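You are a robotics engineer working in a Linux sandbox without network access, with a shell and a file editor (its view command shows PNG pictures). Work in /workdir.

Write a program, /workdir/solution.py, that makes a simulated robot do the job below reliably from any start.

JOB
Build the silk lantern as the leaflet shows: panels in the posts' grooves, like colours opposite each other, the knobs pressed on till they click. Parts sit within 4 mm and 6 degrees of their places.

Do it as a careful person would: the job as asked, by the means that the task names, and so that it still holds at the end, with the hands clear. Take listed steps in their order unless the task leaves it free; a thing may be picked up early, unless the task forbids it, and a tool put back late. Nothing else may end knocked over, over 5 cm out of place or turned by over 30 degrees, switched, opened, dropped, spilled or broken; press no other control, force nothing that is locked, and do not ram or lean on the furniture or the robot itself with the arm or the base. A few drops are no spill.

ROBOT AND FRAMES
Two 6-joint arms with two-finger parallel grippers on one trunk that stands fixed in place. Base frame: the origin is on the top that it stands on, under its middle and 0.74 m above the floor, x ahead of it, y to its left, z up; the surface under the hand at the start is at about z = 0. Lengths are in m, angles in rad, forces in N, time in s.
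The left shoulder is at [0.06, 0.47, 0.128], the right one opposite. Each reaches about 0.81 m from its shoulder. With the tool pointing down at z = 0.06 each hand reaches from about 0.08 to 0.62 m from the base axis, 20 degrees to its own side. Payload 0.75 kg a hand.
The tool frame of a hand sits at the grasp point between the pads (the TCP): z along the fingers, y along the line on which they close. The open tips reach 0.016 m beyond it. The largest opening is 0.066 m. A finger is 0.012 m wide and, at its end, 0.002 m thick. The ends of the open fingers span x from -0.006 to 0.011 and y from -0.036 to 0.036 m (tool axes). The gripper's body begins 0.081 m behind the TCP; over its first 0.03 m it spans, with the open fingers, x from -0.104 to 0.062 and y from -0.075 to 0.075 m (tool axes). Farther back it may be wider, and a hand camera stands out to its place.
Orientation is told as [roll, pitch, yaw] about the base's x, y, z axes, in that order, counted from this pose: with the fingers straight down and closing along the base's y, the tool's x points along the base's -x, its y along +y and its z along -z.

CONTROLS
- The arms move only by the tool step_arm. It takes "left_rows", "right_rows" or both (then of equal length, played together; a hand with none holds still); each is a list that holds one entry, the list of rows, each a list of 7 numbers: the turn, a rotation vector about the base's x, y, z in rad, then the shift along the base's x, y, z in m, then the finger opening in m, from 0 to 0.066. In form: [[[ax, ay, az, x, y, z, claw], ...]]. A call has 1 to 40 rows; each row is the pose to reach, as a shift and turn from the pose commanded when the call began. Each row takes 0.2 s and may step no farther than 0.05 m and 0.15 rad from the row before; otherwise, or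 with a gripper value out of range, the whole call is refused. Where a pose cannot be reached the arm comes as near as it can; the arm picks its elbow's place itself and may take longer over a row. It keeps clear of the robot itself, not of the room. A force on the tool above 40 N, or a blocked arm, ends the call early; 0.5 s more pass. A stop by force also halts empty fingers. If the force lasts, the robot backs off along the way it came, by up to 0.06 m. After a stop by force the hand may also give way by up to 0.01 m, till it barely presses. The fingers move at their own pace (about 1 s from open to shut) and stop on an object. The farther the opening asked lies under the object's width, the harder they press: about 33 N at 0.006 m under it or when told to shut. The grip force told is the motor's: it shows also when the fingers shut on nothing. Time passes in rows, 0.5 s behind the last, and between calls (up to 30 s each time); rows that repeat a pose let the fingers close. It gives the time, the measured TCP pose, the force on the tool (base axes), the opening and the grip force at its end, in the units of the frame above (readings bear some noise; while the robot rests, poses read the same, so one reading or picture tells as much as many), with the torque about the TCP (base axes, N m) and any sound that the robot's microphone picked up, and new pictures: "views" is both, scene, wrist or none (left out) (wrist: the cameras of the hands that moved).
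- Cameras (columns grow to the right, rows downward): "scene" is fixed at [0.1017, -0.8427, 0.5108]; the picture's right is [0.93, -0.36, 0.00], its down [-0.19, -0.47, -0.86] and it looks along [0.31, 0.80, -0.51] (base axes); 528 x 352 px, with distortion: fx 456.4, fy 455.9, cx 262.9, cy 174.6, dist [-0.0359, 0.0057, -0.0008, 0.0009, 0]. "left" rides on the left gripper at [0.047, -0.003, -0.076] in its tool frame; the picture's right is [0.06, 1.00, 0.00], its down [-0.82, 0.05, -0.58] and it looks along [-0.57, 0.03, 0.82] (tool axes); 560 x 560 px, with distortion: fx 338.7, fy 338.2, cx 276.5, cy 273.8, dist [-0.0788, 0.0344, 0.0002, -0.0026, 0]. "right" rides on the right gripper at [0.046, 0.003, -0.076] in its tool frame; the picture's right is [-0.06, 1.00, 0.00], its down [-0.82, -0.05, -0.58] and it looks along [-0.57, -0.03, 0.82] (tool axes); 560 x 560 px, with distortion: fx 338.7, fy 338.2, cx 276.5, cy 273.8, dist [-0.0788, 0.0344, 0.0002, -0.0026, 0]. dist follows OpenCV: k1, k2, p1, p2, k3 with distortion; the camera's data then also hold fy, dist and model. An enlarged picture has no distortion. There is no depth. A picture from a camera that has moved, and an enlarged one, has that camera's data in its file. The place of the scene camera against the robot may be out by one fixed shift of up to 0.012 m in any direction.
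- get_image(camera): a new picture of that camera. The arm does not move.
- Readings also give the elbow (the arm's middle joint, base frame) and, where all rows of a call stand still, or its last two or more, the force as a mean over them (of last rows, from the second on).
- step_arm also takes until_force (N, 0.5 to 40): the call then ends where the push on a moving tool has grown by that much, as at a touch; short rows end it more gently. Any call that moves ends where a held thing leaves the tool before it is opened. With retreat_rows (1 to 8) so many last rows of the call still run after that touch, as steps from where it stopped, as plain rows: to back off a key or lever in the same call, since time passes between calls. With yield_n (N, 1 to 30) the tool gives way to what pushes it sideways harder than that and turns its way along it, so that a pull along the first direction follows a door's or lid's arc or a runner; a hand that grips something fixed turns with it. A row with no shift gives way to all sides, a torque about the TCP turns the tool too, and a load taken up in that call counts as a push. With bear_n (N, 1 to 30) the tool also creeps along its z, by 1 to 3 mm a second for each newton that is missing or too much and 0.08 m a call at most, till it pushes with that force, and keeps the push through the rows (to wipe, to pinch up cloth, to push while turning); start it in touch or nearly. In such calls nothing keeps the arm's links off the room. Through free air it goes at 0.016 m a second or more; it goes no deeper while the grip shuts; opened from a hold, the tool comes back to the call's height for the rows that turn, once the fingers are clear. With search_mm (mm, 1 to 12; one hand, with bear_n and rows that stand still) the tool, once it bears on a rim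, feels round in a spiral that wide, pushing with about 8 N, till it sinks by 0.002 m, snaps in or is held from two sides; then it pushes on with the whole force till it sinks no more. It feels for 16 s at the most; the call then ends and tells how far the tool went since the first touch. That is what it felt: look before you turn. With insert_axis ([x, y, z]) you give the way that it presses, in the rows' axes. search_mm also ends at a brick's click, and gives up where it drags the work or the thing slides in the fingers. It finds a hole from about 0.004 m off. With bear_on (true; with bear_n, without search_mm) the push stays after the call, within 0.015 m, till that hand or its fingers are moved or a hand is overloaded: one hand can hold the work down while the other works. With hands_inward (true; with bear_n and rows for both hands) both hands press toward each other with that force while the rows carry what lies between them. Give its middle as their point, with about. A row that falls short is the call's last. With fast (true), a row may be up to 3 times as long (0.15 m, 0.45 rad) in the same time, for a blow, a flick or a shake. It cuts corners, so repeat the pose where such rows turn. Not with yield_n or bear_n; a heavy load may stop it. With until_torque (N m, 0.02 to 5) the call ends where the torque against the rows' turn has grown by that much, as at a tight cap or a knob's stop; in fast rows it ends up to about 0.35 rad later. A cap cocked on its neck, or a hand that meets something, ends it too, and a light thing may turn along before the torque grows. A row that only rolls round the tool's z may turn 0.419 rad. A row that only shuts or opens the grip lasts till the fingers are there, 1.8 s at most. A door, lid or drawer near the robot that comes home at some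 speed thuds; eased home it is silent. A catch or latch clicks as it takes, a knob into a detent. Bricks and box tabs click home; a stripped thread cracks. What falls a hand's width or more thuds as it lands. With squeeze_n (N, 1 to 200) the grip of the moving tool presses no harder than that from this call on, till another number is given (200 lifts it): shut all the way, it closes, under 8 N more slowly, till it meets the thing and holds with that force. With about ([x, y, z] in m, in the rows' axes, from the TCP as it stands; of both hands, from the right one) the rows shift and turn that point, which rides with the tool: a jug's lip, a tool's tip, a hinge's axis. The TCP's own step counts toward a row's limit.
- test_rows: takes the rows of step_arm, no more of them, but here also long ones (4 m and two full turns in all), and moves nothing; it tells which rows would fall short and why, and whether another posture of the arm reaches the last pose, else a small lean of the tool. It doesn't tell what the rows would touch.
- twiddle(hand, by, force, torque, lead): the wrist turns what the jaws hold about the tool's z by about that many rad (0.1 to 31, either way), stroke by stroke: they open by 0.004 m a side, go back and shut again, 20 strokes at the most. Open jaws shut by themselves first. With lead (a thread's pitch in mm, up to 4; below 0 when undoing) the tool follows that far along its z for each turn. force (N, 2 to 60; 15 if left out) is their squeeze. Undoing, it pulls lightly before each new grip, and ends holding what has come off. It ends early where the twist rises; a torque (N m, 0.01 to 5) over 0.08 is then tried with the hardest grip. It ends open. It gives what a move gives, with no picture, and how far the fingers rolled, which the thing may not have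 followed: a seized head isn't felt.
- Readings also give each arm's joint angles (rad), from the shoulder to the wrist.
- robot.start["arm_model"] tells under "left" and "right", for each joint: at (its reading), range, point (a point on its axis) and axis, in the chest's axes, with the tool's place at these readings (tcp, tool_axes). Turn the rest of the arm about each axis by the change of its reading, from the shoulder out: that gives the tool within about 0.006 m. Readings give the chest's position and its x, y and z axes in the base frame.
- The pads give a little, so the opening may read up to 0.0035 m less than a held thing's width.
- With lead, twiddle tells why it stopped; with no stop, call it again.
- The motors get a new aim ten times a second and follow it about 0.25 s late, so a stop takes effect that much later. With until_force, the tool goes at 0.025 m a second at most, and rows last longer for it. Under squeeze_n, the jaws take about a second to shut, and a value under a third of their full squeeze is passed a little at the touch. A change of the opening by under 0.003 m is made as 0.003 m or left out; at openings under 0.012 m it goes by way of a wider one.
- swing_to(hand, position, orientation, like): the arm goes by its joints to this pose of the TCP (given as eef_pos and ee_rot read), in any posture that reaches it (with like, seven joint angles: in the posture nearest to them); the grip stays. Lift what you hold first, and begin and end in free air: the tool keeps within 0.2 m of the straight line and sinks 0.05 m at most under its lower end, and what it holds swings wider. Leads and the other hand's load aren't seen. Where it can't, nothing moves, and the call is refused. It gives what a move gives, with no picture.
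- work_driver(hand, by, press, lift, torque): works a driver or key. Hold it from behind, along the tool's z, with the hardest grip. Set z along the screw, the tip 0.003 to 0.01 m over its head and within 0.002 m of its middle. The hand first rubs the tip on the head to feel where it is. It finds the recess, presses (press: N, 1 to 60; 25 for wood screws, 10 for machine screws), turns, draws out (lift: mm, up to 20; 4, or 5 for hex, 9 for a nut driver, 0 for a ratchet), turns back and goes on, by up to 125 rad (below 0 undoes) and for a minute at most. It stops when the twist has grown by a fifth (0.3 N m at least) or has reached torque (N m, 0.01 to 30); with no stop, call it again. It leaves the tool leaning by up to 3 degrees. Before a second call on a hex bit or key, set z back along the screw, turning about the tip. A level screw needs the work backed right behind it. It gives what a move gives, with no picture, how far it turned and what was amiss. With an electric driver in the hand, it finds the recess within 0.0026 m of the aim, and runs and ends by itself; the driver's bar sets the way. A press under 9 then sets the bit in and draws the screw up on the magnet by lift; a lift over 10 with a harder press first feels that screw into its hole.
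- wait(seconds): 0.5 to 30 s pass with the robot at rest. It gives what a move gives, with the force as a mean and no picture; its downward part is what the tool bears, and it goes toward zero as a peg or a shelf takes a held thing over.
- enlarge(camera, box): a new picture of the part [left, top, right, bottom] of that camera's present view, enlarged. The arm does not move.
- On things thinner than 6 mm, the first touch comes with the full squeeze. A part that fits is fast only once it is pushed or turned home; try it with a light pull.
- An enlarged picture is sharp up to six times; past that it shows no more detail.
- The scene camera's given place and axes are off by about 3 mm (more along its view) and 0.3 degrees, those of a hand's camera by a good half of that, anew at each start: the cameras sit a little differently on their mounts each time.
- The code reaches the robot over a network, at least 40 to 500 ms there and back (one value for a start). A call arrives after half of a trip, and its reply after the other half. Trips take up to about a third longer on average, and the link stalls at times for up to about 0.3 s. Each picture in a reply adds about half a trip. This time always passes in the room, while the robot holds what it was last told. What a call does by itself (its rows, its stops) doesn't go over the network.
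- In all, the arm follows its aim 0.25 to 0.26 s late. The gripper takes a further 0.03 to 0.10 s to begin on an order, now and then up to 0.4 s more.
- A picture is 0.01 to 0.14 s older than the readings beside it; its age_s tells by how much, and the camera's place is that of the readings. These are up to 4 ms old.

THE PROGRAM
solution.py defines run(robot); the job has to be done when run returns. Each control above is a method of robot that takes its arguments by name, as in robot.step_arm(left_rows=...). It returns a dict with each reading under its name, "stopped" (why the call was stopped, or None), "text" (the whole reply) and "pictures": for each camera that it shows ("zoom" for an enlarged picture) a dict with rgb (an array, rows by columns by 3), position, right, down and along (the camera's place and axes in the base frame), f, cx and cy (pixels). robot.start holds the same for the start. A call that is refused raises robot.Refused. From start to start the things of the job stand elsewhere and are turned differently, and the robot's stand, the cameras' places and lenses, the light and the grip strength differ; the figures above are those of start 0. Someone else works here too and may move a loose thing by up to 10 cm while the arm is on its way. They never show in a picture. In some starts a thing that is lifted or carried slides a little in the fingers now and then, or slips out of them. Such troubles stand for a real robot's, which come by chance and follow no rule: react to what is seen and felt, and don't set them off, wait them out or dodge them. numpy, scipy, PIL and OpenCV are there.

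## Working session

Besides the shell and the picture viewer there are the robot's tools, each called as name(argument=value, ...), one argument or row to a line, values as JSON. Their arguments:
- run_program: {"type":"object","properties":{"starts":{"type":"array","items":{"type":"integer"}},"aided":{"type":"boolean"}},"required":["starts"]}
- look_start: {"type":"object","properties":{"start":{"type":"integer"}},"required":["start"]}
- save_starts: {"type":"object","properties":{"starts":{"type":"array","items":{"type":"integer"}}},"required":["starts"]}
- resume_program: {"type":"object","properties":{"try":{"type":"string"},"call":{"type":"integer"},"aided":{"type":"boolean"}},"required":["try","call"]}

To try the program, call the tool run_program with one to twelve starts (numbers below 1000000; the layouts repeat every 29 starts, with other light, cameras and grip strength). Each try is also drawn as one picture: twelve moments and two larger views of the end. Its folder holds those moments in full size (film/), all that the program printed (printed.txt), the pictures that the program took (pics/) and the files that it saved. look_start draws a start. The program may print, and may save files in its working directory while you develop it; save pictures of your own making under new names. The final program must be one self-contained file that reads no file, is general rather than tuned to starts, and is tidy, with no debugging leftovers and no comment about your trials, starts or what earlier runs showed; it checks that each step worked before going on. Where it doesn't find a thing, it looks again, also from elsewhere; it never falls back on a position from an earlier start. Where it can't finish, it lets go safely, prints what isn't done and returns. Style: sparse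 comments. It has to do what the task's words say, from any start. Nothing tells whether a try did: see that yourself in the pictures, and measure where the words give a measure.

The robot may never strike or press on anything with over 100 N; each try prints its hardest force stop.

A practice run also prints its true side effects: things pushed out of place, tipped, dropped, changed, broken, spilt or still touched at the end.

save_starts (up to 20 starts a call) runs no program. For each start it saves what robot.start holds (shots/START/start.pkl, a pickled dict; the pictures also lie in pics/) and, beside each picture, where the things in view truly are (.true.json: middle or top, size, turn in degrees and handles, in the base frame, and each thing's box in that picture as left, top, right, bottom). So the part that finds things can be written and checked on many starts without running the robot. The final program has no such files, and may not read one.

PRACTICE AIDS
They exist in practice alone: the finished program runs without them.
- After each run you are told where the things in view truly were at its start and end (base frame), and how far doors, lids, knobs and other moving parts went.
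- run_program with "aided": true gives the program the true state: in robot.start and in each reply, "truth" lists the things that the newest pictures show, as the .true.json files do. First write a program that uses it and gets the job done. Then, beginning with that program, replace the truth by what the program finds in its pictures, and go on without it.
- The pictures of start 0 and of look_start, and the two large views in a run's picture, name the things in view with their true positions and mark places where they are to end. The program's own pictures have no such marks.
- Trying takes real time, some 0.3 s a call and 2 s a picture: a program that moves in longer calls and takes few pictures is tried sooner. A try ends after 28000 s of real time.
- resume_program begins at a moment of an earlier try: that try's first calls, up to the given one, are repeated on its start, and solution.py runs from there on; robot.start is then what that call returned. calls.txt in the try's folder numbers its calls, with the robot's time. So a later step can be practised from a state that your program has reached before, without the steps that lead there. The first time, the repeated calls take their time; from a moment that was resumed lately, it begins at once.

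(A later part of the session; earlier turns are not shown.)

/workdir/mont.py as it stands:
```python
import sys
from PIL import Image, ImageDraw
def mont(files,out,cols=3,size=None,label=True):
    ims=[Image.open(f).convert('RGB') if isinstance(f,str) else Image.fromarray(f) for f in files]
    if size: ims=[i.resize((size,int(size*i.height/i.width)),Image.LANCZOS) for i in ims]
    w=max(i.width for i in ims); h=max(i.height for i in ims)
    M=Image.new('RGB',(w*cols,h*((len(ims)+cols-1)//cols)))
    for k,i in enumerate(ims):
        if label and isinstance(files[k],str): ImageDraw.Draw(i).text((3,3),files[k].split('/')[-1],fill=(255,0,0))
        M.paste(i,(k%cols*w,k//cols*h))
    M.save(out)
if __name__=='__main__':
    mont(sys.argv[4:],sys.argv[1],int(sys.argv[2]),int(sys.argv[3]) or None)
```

View /workdir/v/a.png

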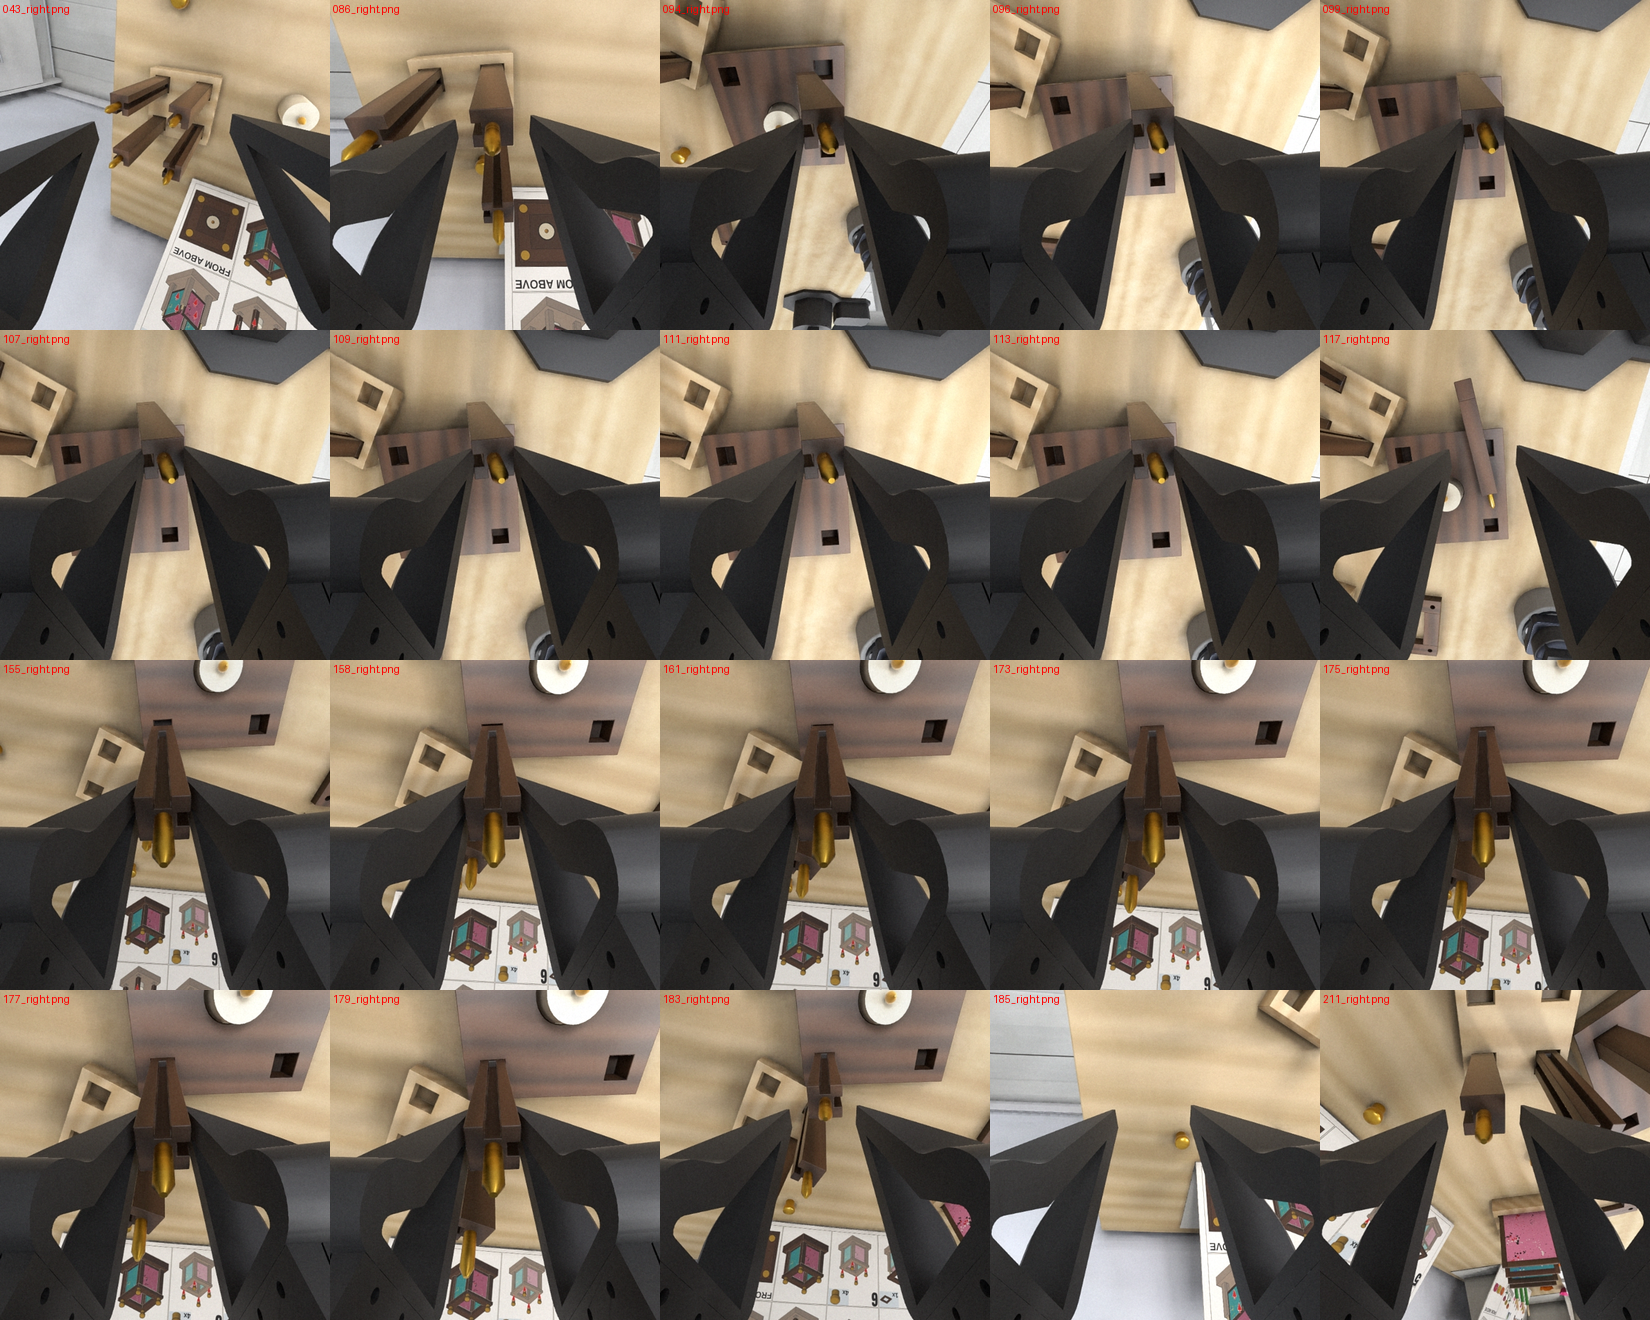

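```bash
cd /workdir && sed -n 78,120p runs/064_start190/calls.txt; ls runs/064_start190/film; grep -n "def take" -A75 src/p6_job.py | head -220
```

```text
78 145.6 s enlarge
79 146.9 s step_arm
80 147.0 s get_image
81 152.4 s step_arm
82 154.8 s step_arm
83 157.0 s step_arm
84 159.2 s step_arm
85 161.0 s step_arm
86 161.1 s get_image
87 162.8 s step_arm
88 162.9 s get_image
89 164.4 s step_arm
90 164.5 s get_image
91 166.0 s step_arm
92 166.1 s get_image
93 168.0 s step_arm
94 170.2 s step_arm
95 170.3 s get_image
96 171.9 s wait
97 174.1 s step_arm
98 175.2 s wait
99 178.2 s step_arm
100 178.3 s get_image
101 183.1 s step_arm
102 183.2 s get_image
103 186.4 s step_arm
104 186.5 s get_image
105 196.0 s step_arm
106 196.1 s get_image
107 201.3 s step_arm
108 201.4 s get_image
109 208.6 s step_arm
110 208.7 s get_image
111 216.4 s step_arm
112 216.5 s get_image
113 225.2 s step_arm
114 225.2 s get_image
115 229.3 s step_arm
116 229.4 s get_image
117 233.1 s step_arm
118 233.2 s get_image
119 240.6 s step_arm
120 240.9 s get_image
00_0s.png
01_25s.png
02_75s.png
03_103s.png
04_152s.png
05_196s.png
06_284s.png
07_365s.png
08_500s.png
09_620s.png
10_807s.png
11_865s.png
29:    def take(self, arm, part, G, upright=True):
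30-        """Closes the hand on a part by the grasp G, coming from above or else along the fingers."""
31-        kind, reach = KINDS[part.name], Reach(arm, upright=upright)
32-        above = reach.away(part.pose() @ G)
33-        if not self.holder(part):
34-            self.homes[part] = [(part.parent, part.T)]
35-        arm.claw = kind.open
36-        height = next((h for h in (0.06, 0.045) if reach.strain(part.pose() @ G, h) < 2
37-                       and reach.free(part.pose() @ G, h, kind.open, part)), kind.lift)
38-        arm.travel(arm.tool.joints_for(shifted(part.pose() @ G, above * height)))
39-        for height in (0.022, 0.0):
40-            before = part.pose()
41-            self.world.doubt(part, spread((0.5, 0, 0), 0) * (part.name == 'panel'))
42-            score = self.track([arm.look()], [part], [ON_TABLE * k for k in (0.3, 1, 2.5)], part.level(above))
43-            if score is not None and score < 1.2 or norm((part.pose() - before)[:3, 3]) > 0.02:
44-                raise Astray(part)
45-            if part.name == 'knob' and score and score < 1.62:
46-                self.check_rest(part, arm.view)
47-            arm.straight(shifted(part.pose() @ G, above * (height + 3 * MM)), 0.008)
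48-        miss = arm.settle(part.pose() @ G, np.zeros((1, 3)), 0.9 * MM, 3, above)
49-        arm.grip(0.0, kind.squeeze)
50-        say('grip', part.name, arm.opening / MM, miss / MM, (inv(G) @ inv(part.pose()) @ arm.pose())[:3, 3] / MM)
51-        askew = {'panel': 0.02 * norm(G[::2, 1]), 'knob': 6 * MM * abs(G[2, 1])}.get(part.name, 0)
52-        if not max(1.5 * MM, kind.width - 4.2 * MM) < arm.opening < kind.width + 1.2 * MM + askew:
53-            arm.grip(kind.open)
54-            raise Astray(part, 'was missed')
55-        self.hold(arm, part, G)
56-
57-    def check_rest(self, knob, view):
58-        """A knob looks much the same on its head or its side."""
59-        saved, axis = self.world.snapshot(), knob.pose()[:3, 2]
60-        if self.recognise(knob, [], [view]) > 1.4 and knob.pose()[:3, 2] @ axis < 0.9:
61-            raise Trouble('the knob rests another way up')
62-        self.world.restore(saved)
63-
64-    def hold(self, arm, part, G):
65-        """Takes a part to be where the closed pads put it."""
66-        off = inv(arm.pose()) @ part.pose() @ G
67-        G = squared(G) if part.name == 'panel' else G
68-        self.world.place(part, arm.tool, pose(off[:3, 3] * (1, 0, 1), rot_y(turn_of(off)[1])) @ inv(G), np.zeros(6))
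69-        self.world.doubt(part, spread((1.5 if part.name in ('knob', 'candle') else 0.3, 1, 0.3), (0.8, 0.3, 0.8)), G)
70-        arm.held = part
71-        self.G = G  # dev
72-
73-    def pick(self, arm, part, G):
74-        kind, in_lantern = KINDS[part.name], part.parent is self.base
75-        self.take(arm, part, G)
76-        arm.rise(max(kind.lift, (kind.entry + 0.03 - part.pose()[2, 3]) * in_lantern), 0.006)
77-
78-    def let_go(self, arm, by=0.012):
79-        part, arm.held = arm.held, None
80-        self.world.place(part, None, part.pose(), spread(1, 1.5))
81-        arm.grip(min(WIDE, KINDS[part.name].width + by))
82-
83-    def set_down(self, arm, T):
84-        part = arm.held
85-        arm.travel(arm.tool.joints_for(shifted(T @ inv(part.T), Z * 0.04)))
86-        self.track([arm.look()], [part], [SLID * k for k in (0.6, 1.5, 4)], arm.pads(), 1.65)
87-        arm.straight(shifted(T @ inv(part.T), Z * 6 * MM), 0.008)
88-        arm.straight(shifted(T @ inv(part.T), -Z * MM), 0.002, learn=0, rest=1)
89-        self.let_go(arm)
90-        self.world.place(part, None, T, ON_TABLE)
91-        arm.rise(0.05, 0.008)
92-
93-    @contextlib.contextmanager
94-    def foresight(self, part):
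95-        """Gives the right hand's reach as it will be once it is this part's turn."""
96-        self.world.keep_out['lantern'] = plain_shape((-70, -70, 0), (70, 70, 185), BLACK), self.base.pose()
97-        try:
98-            yield Reach(self.right, self.all('post') + self.all('panel') if part.name in ('knob', 'frame') else ())
99-        finally:
100-            del self.world.keep_out['lantern']
101-
102-    def bare_spots(self, part, lying=False):
103-        """Places on the table from which the right hand takes a part with ease; a lying one points to its shoulder."""
104-        disc = cv2.circle(np.zeros((29, 29), np.float32), (14, 14), 14, 1, -1)
```

```bash
cd /workdir && rm -f v/a.png && F=runs/064_start190/film; python mont.py v/a.png 2 800 $F/02_75s.png $F/03_103s.png $F/04_152s.png $F/05_196s.png; sed -n 50,78p runs/064_start190/calls.txt; cat runs/064_start190/pics/086_right.json; echo; cat runs/064_start190/pics/094_right.json
```

```text
50 104.7 s step_arm
51 104.8 s get_image
52 105.2 s enlarge
53 107.7 s step_arm
54 110.1 s step_arm
55 111.9 s step_arm
56 112.0 s get_image
57 113.5 s step_arm
58 113.6 s get_image
59 114.9 s step_arm
60 115.0 s get_image
61 116.3 s step_arm
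62 116.3 s get_image
63 117.8 s step_arm
64 120.0 s step_arm
65 120.1 s get_image
66 126.3 s step_arm
67 126.4 s get_image
68 128.5 s step_arm
69 128.6 s get_image
70 130.2 s step_arm
71 132.4 s step_arm
72 133.6 s step_arm
73 135.4 s step_arm
74 141.8 s step_arm
75 141.8 s get_image
76 144.7 s step_arm
77 144.7 s get_image
78 145.6 s enlarge
{"position": [0.3637, -0.414, 0.2341], "right": [-0.0524, 0.9986, -0.0067], "down": [0.8285, 0.0472, 0.5581], "along": [0.5576, 0.0236, -0.8298], "f": 338.7, "cx": 276.5, "cy": 273.8, "fy": 338.2, "dist": [-0.0788, 0.0344, 0.0002, -0.0026, 0], "model": "radial", "age_s": 0.045}
{"position": [0.1515, -0.319, 0.27], "right": [-0.9835, -0.1809, 0.0016], "down": [-0.1488, 0.814, 0.5615], "along": [-0.1028, 0.5519, -0.8276], "f": 338.7, "cx": 276.5, "cy": 273.8, "fy": 338.2, "dist": [-0.0788, 0.0344, 0.0002, -0.0026, 0], "model": "radial", "age_s": 0.047}
```

View /workdir/v/a.png

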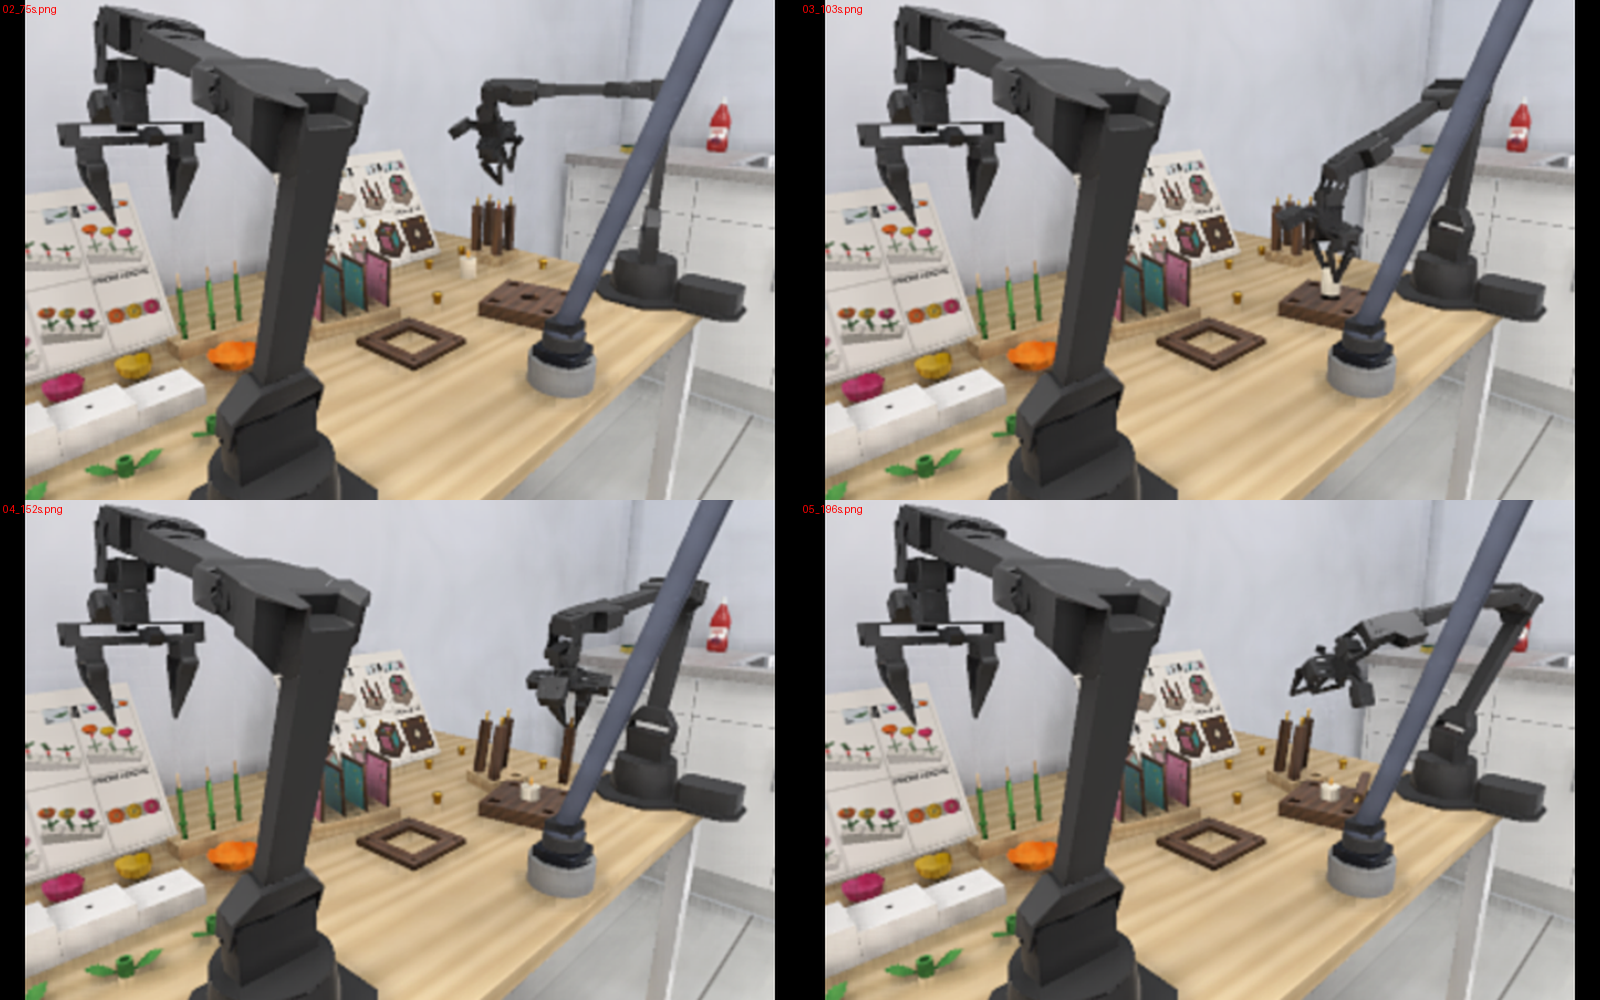

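```bash
cd /workdir && wc -l src/*.py && sed -n 1,28p src/p6_job.py && grep -n "^KINDS" -B12 -A16 src/*.py | cut -c1-190 && grep -n "    def \|^def \|^class " src/p6_job.py src/p4_scene.py src/p3_arm.py | cut -c1-150
```

```text
   380 src/p1_core.py
   666 src/p2_vision.py
   385 src/p3_arm.py
   358 src/p4_scene.py
   501 src/p5_grasps.py
   726 src/p6_job.py
  3016 total


# ---------------------------------------------------------------- the job

SEATED = {'candle': spread((0.2, 0.2, 1), (0.4, 0.4, 1)), 'post': spread((0.2, 0.2, 0.8), (0.25, 0.25, 0.2)),
          'panel': spread((0.3, 0.1, 0.3), (0.6, 0.5, 0.3)), 'frame': spread((0.2, 0.2, 0.5), (0.7, 0.7, 0.4)),
          'knob': spread((1, 1, 1), (0.6, 0.6, 0.5))}
SLID = spread((0.1, 2.5, 0.1), (1.5, 0.05, 2))
BLURRED = spread((0.3, 0.5, 0.3), (0.1, 0.1, 0.3))
SIDEWAYS = np.array([1, 0, 1, 0, 1, 0])
AWKWARD = 1.5
TIPPED = pose((-0.017, 0, 0.019), rot_y(112 * DEG))


class Builder(Scene):

    def __init__(self, robot):
        super().__init__(robot)
        self.seats, self.homes, self.lost, self.backstops, self.setbacks = [], {}, [], [], 0

    def built(self):
        return [self.base] + [seat.part for seat in self.seats if seat.part]

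    # ------------------------------------------------------------ taking and setting down

    def holder(self, part):
        return next((arm for arm in (self.right, self.left) if arm.held is part), None)

src/p5_grasps.py-8-    It enters its seat at the height entry, lined up to within so much at its feet, and goes down by stages.
src/p5_grasps.py-9-    """
src/p5_grasps.py-10-
src/p5_grasps.py-11-    def __init__(self, width, open_by, squeeze, lift, entry, within, stages, feet, turns, sights):
src/p5_grasps.py-12-        self.width, self.open, self.squeeze, self.lift = width * MM, (width + open_by) * MM, squeeze, lift * MM
src/p5_grasps.py-13-        self.entry, self.within, self.stages, self.feet = entry, within * MM, np.array(stages) * MM, np.array(feet) * MM
src/p5_grasps.py-14-        self.turns, self.sights = turns, [points * MM for points in sights]
src/p5_grasps.py-15-
src/p5_grasps.py-16-
src/p5_grasps.py-17-POST_TOP = SOCKET_FLOOR + POST_WOOD
src/p5_grasps.py-18-PIN_TOP = SOCKET_FLOOR + POST_TIP
src/p5_grasps.py-19-HOVER = 0.03
src/p5_grasps.py:20:KINDS = {
src/p5_grasps.py-21-    'candle': Kind(38, 24, 20, 35, BASE_TOP, 0.5, (6, 10, 15, 22), [(0, 0, 0)], 24, [square(22, 0)]),
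src/p5_grasps.py-22-    'post': Kind(20, 16, 30, 36, BASE_TOP, 0.45, (5.5, 9.5, 15, 22), square(10, 0), 1, [square(16, 0)]),
src/p5_grasps.py-23-    'panel': Kind(5, 22, 30, 40, POST_TOP, 0.4, (4.2, 8.2, 15, 28, 55, 115), [(-48, 0, 0), (48, 0, 0)], 2,
src/p5_grasps.py-24-                  [square(16, 0, (-54, 0)), square(16, 0, (54, 0))]),
src/p5_grasps.py-25-    'frame': Kind(28, 24, 200, 35, PIN_TOP, 0.7, (10, 14, 22), square(54, 0), 4, []),
src/p5_grasps.py-26-    'knob': Kind(22, 20, 200, 30, PIN_TOP, 0.6, (6.5,), [(0, 0, 0)], 24, [square(16, 0)]),
src/p5_grasps.py-27-}
src/p5_grasps.py-28-
src/p5_grasps.py-29-
src/p5_grasps.py-30-def grasp(point, yaw, lean, overlap):
src/p5_grasps.py-31-    """The tool's pose in a part, with the fingertips overlap beyond the point. Lengths in mm.
src/p5_grasps.py-32-
src/p5_grasps.py-33-    At yaw 0 the camera is on the part's -x side; a lean above 0 tips the hand away from that side.
src/p5_grasps.py-34-    """
src/p5_grasps.py-35-    R = rot_z(yaw) @ rot_y(lean * DEG) @ TOOL_DOWN
src/p5_grasps.py-36-    return pose((rot_z(yaw) @ point - R @ (2.5, 0, 16 - overlap)) * MM, R)
src/p6_job.py:15:class Builder(Scene):
src/p6_job.py:17:    def __init__(self, robot):
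src/p6_job.py:21:    def built(self):
src/p6_job.py:26:    def holder(self, part):
src/p6_job.py:29:    def take(self, arm, part, G, upright=True):
src/p6_job.py:57:    def check_rest(self, knob, view):
src/p6_job.py:64:    def hold(self, arm, part, G):
src/p6_job.py:73:    def pick(self, arm, part, G):
src/p6_job.py:78:    def let_go(self, arm, by=0.012):
src/p6_job.py:83:    def set_down(self, arm, T):
src/p6_job.py:94:    def foresight(self, part):
src/p6_job.py:102:    def bare_spots(self, part, lying=False):
src/p6_job.py:116:    def set_aside(self, part, spots=None, ways=None):
src/p6_job.py:135:    def put_away(self, arm):
src/p6_job.py:148:    def tip_over(self, knob):
src/p6_job.py:153:    def pull_out(self, knob):
src/p6_job.py:165:    def stand_up(self, part):
src/p6_job.py:185:    def steady(self):
src/p6_job.py:196:    def landmarks(self, but=()):
src/p6_job.py:199:    def follow_lantern(self, view, but=()):
src/p6_job.py:208:    def inspect(self):
src/p6_job.py:217:    def gauge(self, arm, earlier=None, clear=1.05):
src/p6_job.py:246:    def sight(self, arm, seat, close=True, touching=False):
src/p6_job.py:269:    def seat_it(self, arm, seat, turn):
src/p6_job.py:272:        def aim(depth, offset=np.eye(4)):
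src/p6_job.py:275:        def sunk():
src/p6_job.py:278:        def state():
src/p6_job.py:281:        def backdrops():
src/p6_job.py:287:        def line_up(attempt):
src/p6_job.py:310:        def lower(depth, first):
src/p6_job.py:336:    def press(self, arm):
src/p6_job.py:347:    def tamp(self, arm, knob):
src/p6_job.py:361:    def leave(self, arm, seat, turn):
src/p6_job.py:379:    def touch_down(self, arm, T):
src/p6_job.py:390:    def hover(self, arm, part, T, opening):
src/p6_job.py:399:    def push(self, part, push):
src/p6_job.py:413:    def scoop(self, part, scoop):
src/p6_job.py:449:    def clear_round(self, fallen):
src/p6_job.py:453:        def distance(part, T):
src/p6_job.py:469:    def rescue(self, part):
src/p6_job.py:502:    def face(self, arm, giver, part):
src/p6_job.py:509:    def hand_over(self, giver, taker, part, wanted):
src/p6_job.py:530:    def pick_for(self, part, seats, limit=np.inf):
src/p6_job.py:537:    def fetch_panel(self, part, seats):
src/p6_job.py:559:    def fetch(self, part, seats):
src/p6_job.py:583:    def make_room(self, part):
src/p6_job.py:593:    def draw_base(self):
src/p6_job.py:619:    def open_seats(self, part):
src/p6_job.py:626:    def well_held(self, part):
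src/p6_job.py:632:    def install(self, name, count):
src/p6_job.py:655:    def recover(self):
src/p6_job.py:676:    def persist(self, step, *arguments):
src/p6_job.py:693:    def build(self):
src/p6_job.py:705:    def stand_clear(self):
src/p6_job.py:719:def run(robot):
src/p4_scene.py:19:def leaflet_shape():
src/p4_scene.py:25:def leaflet_pattern():
src/p4_scene.py:35:def groove_turn(world, views, T):
src/p4_scene.py:54:def unrest(shape, T, others):
src/p4_scene.py:63:class Scene:
src/p4_scene.py:66:    def __init__(self, robot):
src/p4_scene.py:82:    def all(self, name):
src/p4_scene.py:85:    def add(self, name, T, sigma=ON_TABLE, kind=None, parent=None):
src/p4_scene.py:89:    def refit(self, views, parts):
src/p4_scene.py:99:    def take_in(self, view):
src/p4_scene.py:111:    def missing(self):
src/p4_scene.py:114:    def find_parts(self, panels, strictness=1.0):
src/p4_scene.py:132:    def vacant(self, T, room):
src/p4_scene.py:135:    def find_panels(self, plan):
src/p4_scene.py:167:    def pinkness(self, panel):
src/p4_scene.py:174:    def track(self, views, parts, doubts, about=None, good=1.55, by_colour=True):
src/p4_scene.py:197:    def peek(self, arm, target, distance, way=-Z, within=45 * DEG, ignore=(), floor=0.07):
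src/p4_scene.py:207:    def park(self, arm):
src/p4_scene.py:212:    def survey(self):
src/p4_scene.py:242:    def find_grooves(self, body, posts, earlier=()):
src/p4_scene.py:258:    def circle(self, thing, middle, radius, count, distance, floor):
src/p4_scene.py:274:    def seek(self, thing, homes):
src/p4_scene.py:294:    def evidence(self, node, views):
src/p4_scene.py:300:    def choose(self, node, trials, evidence, views, freely=0):
src/p4_scene.py:329:    def recognise(self, thing, homes, views):
src/p3_arm.py:9:def read_pose(reply, side):
src/p3_arm.py:13:def picture_pose(picture):
src/p3_arm.py:18:def gap_table(shape, poses, others):
src/p3_arm.py:34:def gaps(shape, poses, others):
src/p3_arm.py:38:class Arm:
src/p3_arm.py:44:    def __init__(self, robot, world, side):
src/p3_arm.py:61:    def note(self, reply):
src/p3_arm.py:68:    def stand_at(self, q, opening):
src/p3_arm.py:77:    def imagine(self, q, opening):
src/p3_arm.py:85:    def link_poses(self, q):
src/p3_arm.py:90:    def pose(self):
src/p3_arm.py:93:    def force(self):
src/p3_arm.py:96:    def pads(self):
src/p3_arm.py:100:    def lead(self, q, way):
src/p3_arm.py:105:    def resume(self):
src/p3_arm.py:116:    def send(self, commands, **options):
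src/p3_arm.py:135:    def check_grip(self):
src/p3_arm.py:144:    def spaced(self, commands):
src/p3_arm.py:154:    def follow(self, path, step=0.03, learn=0.5, rest=0, **options):
src/p3_arm.py:177:    def grip(self, claw, squeeze=200):
src/p3_arm.py:183:    def straight(self, T, step=0.012, **options):
src/p3_arm.py:192:    def rise(self, height, step=0.012):
src/p3_arm.py:195:    def glide(self, poses):
src/p3_arm.py:205:    def settle(self, T, points, within, tries=8, above=Z):
src/p3_arm.py:222:    def look(self):
src/p3_arm.py:226:    def zoom(self, points, least=110):
src/p3_arm.py:241:    def hand(self, T, opening):
src/p3_arm.py:245:    def clearances(self, qs, ignore=(), opening=None, load=None, floor=0.0):
src/p3_arm.py:264:    def clearance(self, *arguments, **options):
src/p3_arm.py:267:    def route(self, goal, margin=0.022):
src/p3_arm.py:275:        def free(a, b):
src/p3_arm.py:288:    def detour(self, ends, free):
src/p3_arm.py:314:    def lowered(self, path, free):
src/p3_arm.py:318:        def risk(a, b):
src/p3_arm.py:337:    def travel(self, goal):
src/p3_arm.py:346:    def strain(self, T):
src/p3_arm.py:356:    def line(self, A, B, margin=0.0):
src/p3_arm.py:364:    def viewpoint(self, target, distance, way, within, floor, ignore):
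src/p3_arm.py:381:    def sees(self, q, target, ignore):
```

```bash
cd /workdir && sed -n 133,378p src/p6_job.py
```

```text
        return False

    def put_away(self, arm):
        """Lets go of a part just above a bare spot, however it sits in the hand. False if there is none."""
        part, reach = arm.held, Reach(arm)
        low = pose(Z * (max(0.027, apply(part.T, part.shape.cloud)[:, 2].max()) + 2 * MM), TOOL_DOWN)
        for T in (spot.T @ turn @ low for spot in self.bare_spots(part) for turn in spot.turns):
            if reach.strain(T, 0.04) < 2 and reach.free(T, 0.04, WIDE, part):
                arm.travel(arm.tool.joints_for(shifted(T, Z * 0.04)))
                arm.straight(T, 0.004, learn=0)
                self.let_go(arm)
                arm.rise(0.05, 0.008)
                return True
        return False

    def tip_over(self, knob):
        """Lets go of a knob that stood on its head at such a tilt that it falls on its side."""
        spots = [Spot(spot.T @ turn @ TIPPED, 12) for spot in self.bare_spots(knob)[:6] for turn in spot.turns[::2]]
        return self.set_aside(knob, spots, list(head_grasps()))

    def pull_out(self, knob):
        """Takes a knob out of a tight place. False if neither hand gets at it."""
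        hold = tight_hold((self.right, self.left), knob)
        if not hold:
            return False
        arm, G = hold
        say('note', 'pull out', arm.side, (knob.pose() @ G)[:3, 2], G[:3, 1])
        self.park(self.left if arm is self.right else self.right)
        self.take(arm, knob, G, False)
        arm.straight(shifted(arm.pose() @ pose(-Z * 0.035), Z * 0.01), 0.006, learn=0)
        return True

    def stand_up(self, part):
        """Stands a part on a bare spot. If it rests awkwardly, it is first laid elsewhere or pushed clear."""
        for _ in range(5):
            arm = self.holder(part)
            if self.set_aside(part):
                return
            if part.name == 'knob' and tilt_of(part.pose()) > 130 * DEG:
                moved = self.tip_over(part)
            elif part.name in LYING and self.set_aside(part, self.bare_spots(part, lying=True), list(cross_grasps(part.name))):
                continue
            else:
                moved = False
            if moved or (self.put_away(arm) if arm else self.push(part, shove((self.left, self.right), part))):
                self.seek(part, [(None, part.T)])
            elif arm or not (part.name == 'knob' and self.pull_out(part) or self.clear_round(part)):
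                break
        raise Trouble('cannot stand the %s up' % part.name)

    # ------------------------------------------------------------ seating

    def steady(self):
        """A post that nothing touches stands upright in its socket."""
        for seat in self.seats:
            if seat.name == 'post' and seat.part:
                off = inv(seat.T) @ seat.part.T
                top = apply(off, Z * POST_WOOD) * (1, 1, 0)
                foot = np.clip(top, -0.6 * MM, 0.6 * MM)
                lean = np.cross(Z, np.clip(top - foot, -3 * MM, 3 * MM)) * 0.4 / POST_WOOD
                R = rot_of(lean) @ rot_z(np.clip(yaw_of(off), -0.05, 0.05))
                self.world.place(seat.part, self.base, seat.T @ pose(foot, R), SEATED['post'])

    def landmarks(self, but=()):
        return [part for part in self.built() if part.name not in ('panel', 'knob') and part not in but]

    def follow_lantern(self, view, but=()):
        """Measures the lantern in a view. Gives the parts that served as landmarks."""
        self.steady()
        fixed = self.landmarks(but)
        score = self.track([view], fixed, [NUDGED * k for k in (1, 5, 16)], good=1.4, by_colour=False)
        if score is not None and score < 1.05:
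            raise Astray(self.base)
        return fixed

    def inspect(self):
        """Measures the lantern from above."""
        arm, top = self.right, apply(self.base.pose(), Z * POST_TOP)
        view = self.peek(arm, top, 0.27, within=25 * DEG, ignore=self.built()) or self.peek(arm, top, 0.25, ignore=self.built())
        if view:
            fixed = self.follow_lantern(view)
            fit(self.world, [zoom for zoom in [arm.zoom(apply(self.base.pose(), square(0.07, POST_TOP)))] if zoom], fixed)
        say('inspect', [np.r_[apply(inv(s.T) @ s.part.T, Z * POST_WOOD)[:2] / MM, yaw_of(inv(s.T) @ s.part.T) / DEG] for s in self.seats[1:5] if s.name == 'post' and s.part])

    def gauge(self, arm, earlier=None, clear=1.05):
        """Finds how a panel sits between the pads, from its top corners or, given a list of earlier views, also its foot.

        Gives the enlarged views and how far the corners were off.
        """
        part, world, whole = arm.held, self.world, earlier is not None
        near = np.sign(apply(inv(part.T), arm.camera.T[:3, 3])[0])
        corners = (np.array([(-48, 0, 114), (48, 0, 114), (48, 0, 0)]) * (near, 1, 1) * MM)[:2 + whole]
        zooms = [arm.zoom(apply(part.pose(), corners[:1]), 140), arm.zoom(apply(part.pose(), corners[1:]), 150 + 70 * whole)]
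        if not all(zooms):
            raise Trouble('the panel has swung out of view')
        for _ in range(1 + 2 * whole):
            T = inv(arm.camera.T) @ part.T
            ends = [bar_end([pair[k > 0] for pair in [zooms, *(earlier or ())]], T, corner, k != 1, 0.7 * (not whole))
                    for k, corner in enumerate(corners)]
            ways, misses, scores = map(np.array, zip(*ends))
            say('  gauge', misses / MM, scores)
            off = np.abs(misses).max() if scores[:2].min() > 1.05 and scores[-1] > clear else np.inf
            if whole or 0.6 * MM < off < np.inf:
                world.doubt(part, SLID * (1, 1, 1, 1, 0, 1), arm.pads())
                A = adjoint(inv(T)) @ world.relative(part, arm.camera)
                world.update(np.c_[np.cross(corners, ways), ways] @ A, misses * (scores > 0.65), np.full(len(corners), 0.1 * MM))
            if whole:
                world.doubt(part, BLURRED * SIDEWAYS, arm.pads())
                fit(world, zooms, [part])
            if off < 0.4 * MM:
                break
        return zooms, off

    def sight(self, arm, seat, close=True, touching=False):
        """Measures the held part and its seat. Gives how far a panel's corners were off."""
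        part, kind, world = arm.held, KINDS[seat.name], self.world
        view = arm.look()
        fixed = self.follow_lantern(view, seat.supports() if touching else ())
        zooms, off = [], 0
        if seat.name != 'panel':
            score = self.track([view], [part], [SLID * k for k in (0.6, 1.5, 4)], arm.pads(), 1.65)
            if score is not None and score < 1.1:
                raise Trouble('cannot tell how the %s sits in the hand' % part.name)
        elif part.pose()[2, 3] > POST_TOP - 0.012:
            zooms, off = self.gauge(arm)
        if close:
            marks = Marks(world, view, part).points
            zooms += [arm.zoom(apply(part.pose(), points)) for points in kind.sights
                      if (norm(marks - points.mean(0)) < np.ptp(points[:, 0])).any()]
            world.doubt(part, BLURRED * (SIDEWAYS if seat.name == 'panel' else 1), arm.pads())
            world.doubt(self.base, NUDGED)
            fine = fit(world, [zoom for zoom in zooms if zoom], fixed + [part])
            say('  zoom', [(b.name, *f) for b, f in fine.items() if f[1]])
        say('sight', turn_of(part.T @ self.G) / DEG, (part.T @ self.G)[:3, 3] / MM)
        return off

    def seat_it(self, arm, seat, turn):
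        part, kind = arm.held, KINDS[seat.name]

        def aim(depth, offset=np.eye(4)):
            return shifted(seat.pose(depth) @ offset @ turn @ inv(part.T), Z * (seat.depth() - depth))

        def sunk():
            return seat.depth() - apply(inv(seat.pose()) @ part.pose(), kind.feet)[:, 2].max()

        def state():
            return apply(inv(seat.pose() @ turn) @ part.pose(), kind.feet[:2]) / MM - (kind.feet[:2] + Z * seat.depth()) / MM

        def backdrops():
            """Shifts toward the lantern's middle at which a panel's foot stands out, best against the table."""
            outside = [y for y in (-0.042, -0.048, -0.054) for T in [aim(-HOVER - 4 * MM, pose(Y * y))]
                       if arm.strain(T) < 1.5 and arm.clearance([arm.tool.joints_for(T)])[0] > 0.012]
            return outside + [0.019, 0.025, 0.031]

        def line_up(attempt):
            if seat.name == 'panel':
                earlier = []
                for k, inward in enumerate(backdrops() + backdrops()[:2]):
                    arm.straight(aim(-HOVER - (12, 3)[k % 2] * MM, pose(Y * inward)))
                    zooms, off = self.gauge(arm, earlier, np.interp(k, (1, 5), (1.05, 0.75)))
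                    if earlier and off < 0.4 * MM:
                        break
                    earlier = [zooms]
                else:
                    raise Trouble('cannot tell how the panel sits in the hand')
                arm.straight(aim(-HOVER), 0.006)
                self.sight(arm, seat, False)
                arm.settle(aim(-0.026), apply(part.T, kind.feet), MM, 4)
            for height in (9 * MM, 4 * MM):
                arm.straight(aim(-height), 0.004)
                if MM < self.sight(arm, seat) < np.inf or sunk() < -height - 4 * MM:
                    return False
            x, y, yaw = RNG.normal(size=3) * np.clip(attempt - 1, 0, 3) * (0.17 * MM, 0.17 * MM, 0.15 * DEG)
            miss = arm.settle(aim(-1.8 * MM, pose((x, y, 0), rot_z(yaw))), apply(part.T, kind.feet), kind.within)
            say('settled', seat.name, attempt, miss / MM, state())
            return True

        def lower(depth, first):
            goal = shifted(arm.pose(), Z * (sunk() - depth)) if first else aim(depth)
            arm.straight(goal, 0.0015 if depth < 0.015 else 0.004, learn=0)
            felt = sunk()
            try:
                self.sight(arm, seat, False, touching=True)
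            except Astray:  # a part that is stuck bends the wrist
                return False
            say('  stage', depth / MM, felt / MM, sunk() / MM, state())
            aside = norm((apply(inv(seat.pose() @ turn) @ part.pose(), kind.feet) - kind.feet)[:, :2]).max()
            if seat.name == 'panel' and aside > 4.5 * MM:
                return False
            if depth > 0.1:
                return sunk() > depth - 0.012
            return sunk() > 0.95 * depth - 2 * MM and (depth > 0.015 or felt - sunk() < 1.5 * MM)

        height = 0.04 if arm.strain(aim(-0.04)) < 1.5 else HOVER
        arm.travel(arm.tool.joints_for(aim(-height, pose(Y * backdrops()[0] * (seat.name == 'panel')))))
        for attempt in range(3 if seat.name == 'knob' else 6):
            self.sight(arm, seat, False)
            if line_up(attempt) and all(lower(depth, depth == kind.stages[0]) for depth in kind.stages):
                break
            arm.rise(sunk() + (HOVER if seat.name == 'panel' else 0.012), 0.004)
        else:
            raise Trouble('the %s does not go in' % seat.name)

    def press(self, arm):
        """Pushes straight down, harder step by step, until something clicks. Gives whether it did."""
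        start = T = arm.pose()
        for _ in range(18):
            T = shifted(T, (start - arm.pose())[:3, 3] * (0.6, 0.6, 0) - Z * 2 * MM)
            if 'snap' in arm.sounds or not arm.follow([arm.tool.joints_for(T)], step=0.003, learn=0, rest=1):
                break
            say('press', (arm.pose() - start)[:3, 3] / MM, arm.reply['right_ft_force'])
        arm.follow([arm.q], learn=0)
        return 'snap' in arm.sounds

    def tamp(self, arm, knob):
        """Presses on a knob with the shut fingertips. Gives whether it clicked."""
        top, reach = apply(knob.pose(), Z * 0.025), Reach(arm)
        ways = [(cost + reach.strain(T, 0.03), T) for G, cost in grasps('knob')
                for T in [pose(top - G[:3, :3] @ (2.5 * MM, 0, 16 * MM), G[:3, :3])]]
        cost, T = min(ways, key=lambda way: way[0])
        arm.claw = 0.0
        arm.travel(arm.tool.joints_for(shifted(T, Z * 0.03)))
        arm.settle(shifted(T, Z * 3 * MM), np.zeros((1, 3)), MM, 3)
        arm.straight(T, 0.002)
        clicked = self.press(arm)
        arm.rise(0.04, 0.008)
        return clicked

    def leave(self, arm, seat, turn):
        """Lets go of a seated part and checks that it stays."""
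        part, heard = arm.held, len(arm.sounds)
        self.let_go(arm)
        self.world.place(part, self.base, inv(self.base.pose()) @ seat.pose() @ turn, SEATED[seat.name])
        self.homes[part] = [(self.base, part.T)]
        seat.part = part
        arm.rise(0.05, 0.008)
        view = arm.look()
        self.follow_lantern(view)
        score = self.track([view], [part], [np.zeros(6)])
        say('seated', seat.name, score, turn_of(inv(seat.T @ turn) @ part.T) / DEG, (inv(seat.T @ turn) @ part.T)[:3, 3] / MM)
        if score is not None and score < 1.48 or 'thud' in arm.sounds[heard:] or not seat.holds(part):
            seat.part = None
            raise Astray(part)

    # ------------------------------------------------------------ fallen things
```

```bash
cd /workdir && sed -n 528,726p src/p6_job.py
```

```text
        return G

    def pick_for(self, part, seats, limit=np.inf):
        """Picks a resting part up with the right hand, if it can then be seated. Gives (grasp, seat, turn), or None."""
        plan = None if self.holder(part) else best_plan(self.right, part, seats, limit)
        if plan:
            self.pick(self.right, part, plan[0])
        return plan

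    def fetch_panel(self, part, seats):
        """Gets a panel's top into the right hand, passing it from hand to hand where needed."""
        left, right = self.left, self.right
        if not self.holder(part) and not part.parent:
            self.rescue(part)
        plan = self.pick_for(part, seats, AWKWARD)
        if plan:
            return plan
        options = list(plans(right, part, seats))
        tops, sides = [G for G, *_ in options], [G for G, _ in side_grasps() if abs(G[0, 2]) > 0.8]
        for _ in range(4):
            if not right.held:
                taken = self.hand_over(left, right, part, tops)
                plan = next((option for option in options if option[0] is taken), None) or self.pick_for(part, seats)
                if plan:
                    break
            useful = [side for top in tops for side in sides if apart(left, side, top)]
            if (left.held or self.hand_over(right, left, part, useful[:8]) is None) \
                    and (right.held or self.hand_over(left, right, part, sides) is None):
                break
        return plan

    def fetch(self, part, seats):
        """Gets a part into the right hand. Gives (grasp, seat, turn)."""
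        if part.name == 'panel':
            plan = self.fetch_panel(part, seats)
        else:
            if self.holder(part) or part.name != 'frame' and tilt_of(part.pose()) > 10 * DEG:
                self.stand_up(part)
            if part.shape is self.shapes['plain post']:
                turn, = self.find_grooves(part, [pose()])
                self.world.place(part, None, part.pose() @ turn, ON_TABLE)
                part.shape = self.shapes['post']
            plan = self.pick_for(part, seats, AWKWARD)
            if not plan:
                self.set_aside(part)
                plan = self.pick_for(part, seats)
            if not plan:
                self.stand_up(part)
                plan = self.pick_for(part, seats)
        if not plan:
            raise Astray(part, 'is hard to get at')
        return plan

    # ------------------------------------------------------------ the steps

    def make_room(self, part):
        """Moves a part that the lantern would put out of reach."""
        with self.foresight(part) as reach:
            easy = reach.can_take(part, part.pose(), AWKWARD)
        toppled = part.name == 'knob' and tilt_of(part.pose()) > 10 * DEG
        if self.holder(part) or toppled and self.setbacks < 6:
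            self.stand_up(part)
        elif not easy:
            self.set_aside(part)

    def draw_base(self):
        """If a side of the base is out of reach, pulls it nearer by the shut fingertips in its hollow."""
        arm, base = self.right, self.base
        if hardest_panel(arm, self.seats, np.zeros(3)) <= 0.7:
            return
        others = self.world.obstacles(but=[base])
        toward = unit((arm.chain.shoulder - base.pose()[:3, 3]) * (1, 1, 0))
        shifts = [rot_z(angle * DEG) @ toward * far * MM for angle in range(-60, 61, 15) for far in (15, 25, 35, 45)]
        shifts = [(min(hardest_panel(arm, self.seats, shift), 9) + 10 * norm(shift) - shift @ toward, shift) for shift in shifts
                  if gaps(base.shape, np.array([shifted(base.pose(), shift * t) for t in (0.5, 1)]), others).min() > 0.01]
        if not shifts:
            return
        shift = min(shifts, key=lambda pair: pair[0])[1]
        say('note', 'draw', shift * 1000)
        heading = np.arctan2(-shift[1], -shift[0])
        arm.claw = 0.0
        arm.travel(arm.tool.joints_for(pose(apply(base.pose(), Z * 0.09), rot_z(heading) @ TOOL_DOWN)))
        self.follow_lantern(arm.look())
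        T = pose(apply(base.pose(), Z * (BASE_TOP + 4 * MM)), rot_z(heading) @ TOOL_DOWN)
        arm.straight(T, 0.008)
        arm.straight(shifted(T, shift + unit(shift) * 0.012), 0.004, learn=0)
        arm.straight(shifted(T, shift), 0.004, learn=0)
        arm.rise(0.07)
        self.world.place(base, None, shifted(base.pose(), shift), ON_TABLE * 1.5)
        self.follow_lantern(arm.look())

    def open_seats(self, part):
        seats = [seat for seat in self.seats if seat.name == part.name and not seat.part]
        if part.name != 'panel':
            return seats
        return [seat for seat in seats if seat.opposite.part and seat.opposite.part.shape is part.shape] \
            or [seat for seat in seats if not seat.opposite.part]

    def well_held(self, part):
        """Whether a part could be seated as it sits in the hand."""
        if part.name != 'panel':
            return part.name != 'knob' and part.shape is not self.shapes['plain post']
        return any(norm(off[:3, 3]) < 0.02 and norm(turn_of(off)) < 0.3 for G, _ in grasps('panel') for off in [part.T @ G])

    def install(self, name, count):
        """Sees to it that this many parts of a kind are in their seats."""
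        arm = self.right
        if sum(part.name == name for part in self.built()) >= count:
            return
        loose = [part for part in self.all(name) if part not in self.built()]
        loose.sort(key=lambda part: (part.parent is not None, norm(part.pose()[:3, 3] - arm.chain.shoulder)))
        part = arm.held or self.left.held or loose[self.setbacks // 3 % len(loose)]
        plan = None
        if arm.held and self.setbacks % 2 and self.well_held(part):
            plan = best_plan(arm, part, self.open_seats(part))
        elif name in ('panel', 'frame') and not self.holder(part):
            self.inspect()
        say('plan', name)
        _, seat, turn = plan or self.fetch(part, self.open_seats(part))
        self.homes[part][1:] = [(self.base, seat.T @ turn)]
        arm.sounds = ''
        self.seat_it(arm, seat, turn)
        clicked = name != 'knob' or self.press(arm)
        self.leave(arm, seat, turn)
        if not (clicked or self.tamp(arm, part)):
            print('No click was heard from a knob.')

    def recover(self):
        """Gets the hands clear, and finds what was lost."""
        for arm in (self.right, self.left):
            arm.note(self.robot.wait(seconds=0.5))
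            arm.check_grip()
            if arm is self.right or not arm.held:
                deep = KINDS[arm.held.name].entry + HOVER - arm.held.pose()[2, 3] if arm.held else 0
                if arm.pose()[2, 3] < 0.27 or deep > 0:
                    arm.rise(max(0.05, deep), 0.008)
        while self.lost:
            thing = self.lost[0]
            if not self.holder(thing):
                self.seek(thing, self.homes.get(thing, [(thing.parent, thing.T)]))
                for seat in self.open_seats(thing):
                    if seat.holds(thing):
                        seat.part = thing
                        if thing.name == 'knob':
                            self.right.sounds = ''
                            self.tamp(self.right, thing)
            self.lost.pop(0)

    def persist(self, step, *arguments):
        """Tries a step until it works."""
        for count in range(8):
            self.setbacks = count
            try:
                if count:
                    self.recover()
                return step(*arguments)
            except Defeat:
                raise
            except Exception as trouble:
                print('Setback:', trouble)
                say('note', trouble if isinstance(trouble, (Trouble, self.robot.Refused)) else _tb.format_exc())
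                if isinstance(trouble, Astray) and trouble.thing not in self.lost:
                    self.lost.append(trouble.thing)
        raise Trouble('gave up after too many setbacks')

    def build(self):
        self.survey()
        self.seats = lantern_seats(self.base)
        for _ in range(2):
            self.persist(self.draw_base)
        for part in self.all('knob') + self.all('frame'):
            self.persist(self.make_room, part)
        for name, total in (('candle', 1), ('post', 4), ('panel', 4), ('frame', 1), ('knob', 4)):
            for count in range(1, total + 1):
                self.persist(self.install, name, count)
        self.persist(self.inspect)

    def stand_clear(self):
        """Sets down whatever is still held, and parks the arms."""
        for arm in (self.right, self.left):
                if arm.held:
                    self.recover()
                    plan = best_plan(arm, arm.held, self.bare_spots(arm.held))
                    if plan:
                        self.set_down(arm, plan[1].T @ plan[2])
                    else:
                        self.put_away(arm)
                self.park(arm)


def run(robot):
    builder = Builder(robot)
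    try:
        builder.build()
    except Exception as trouble:
        undone = [seat.name for seat in builder.seats if not seat.part] or ['all']
        print('Stopped: %s. Not in place: %s.' % (trouble, ', '.join(undone)))
    builder.stand_clear()
```

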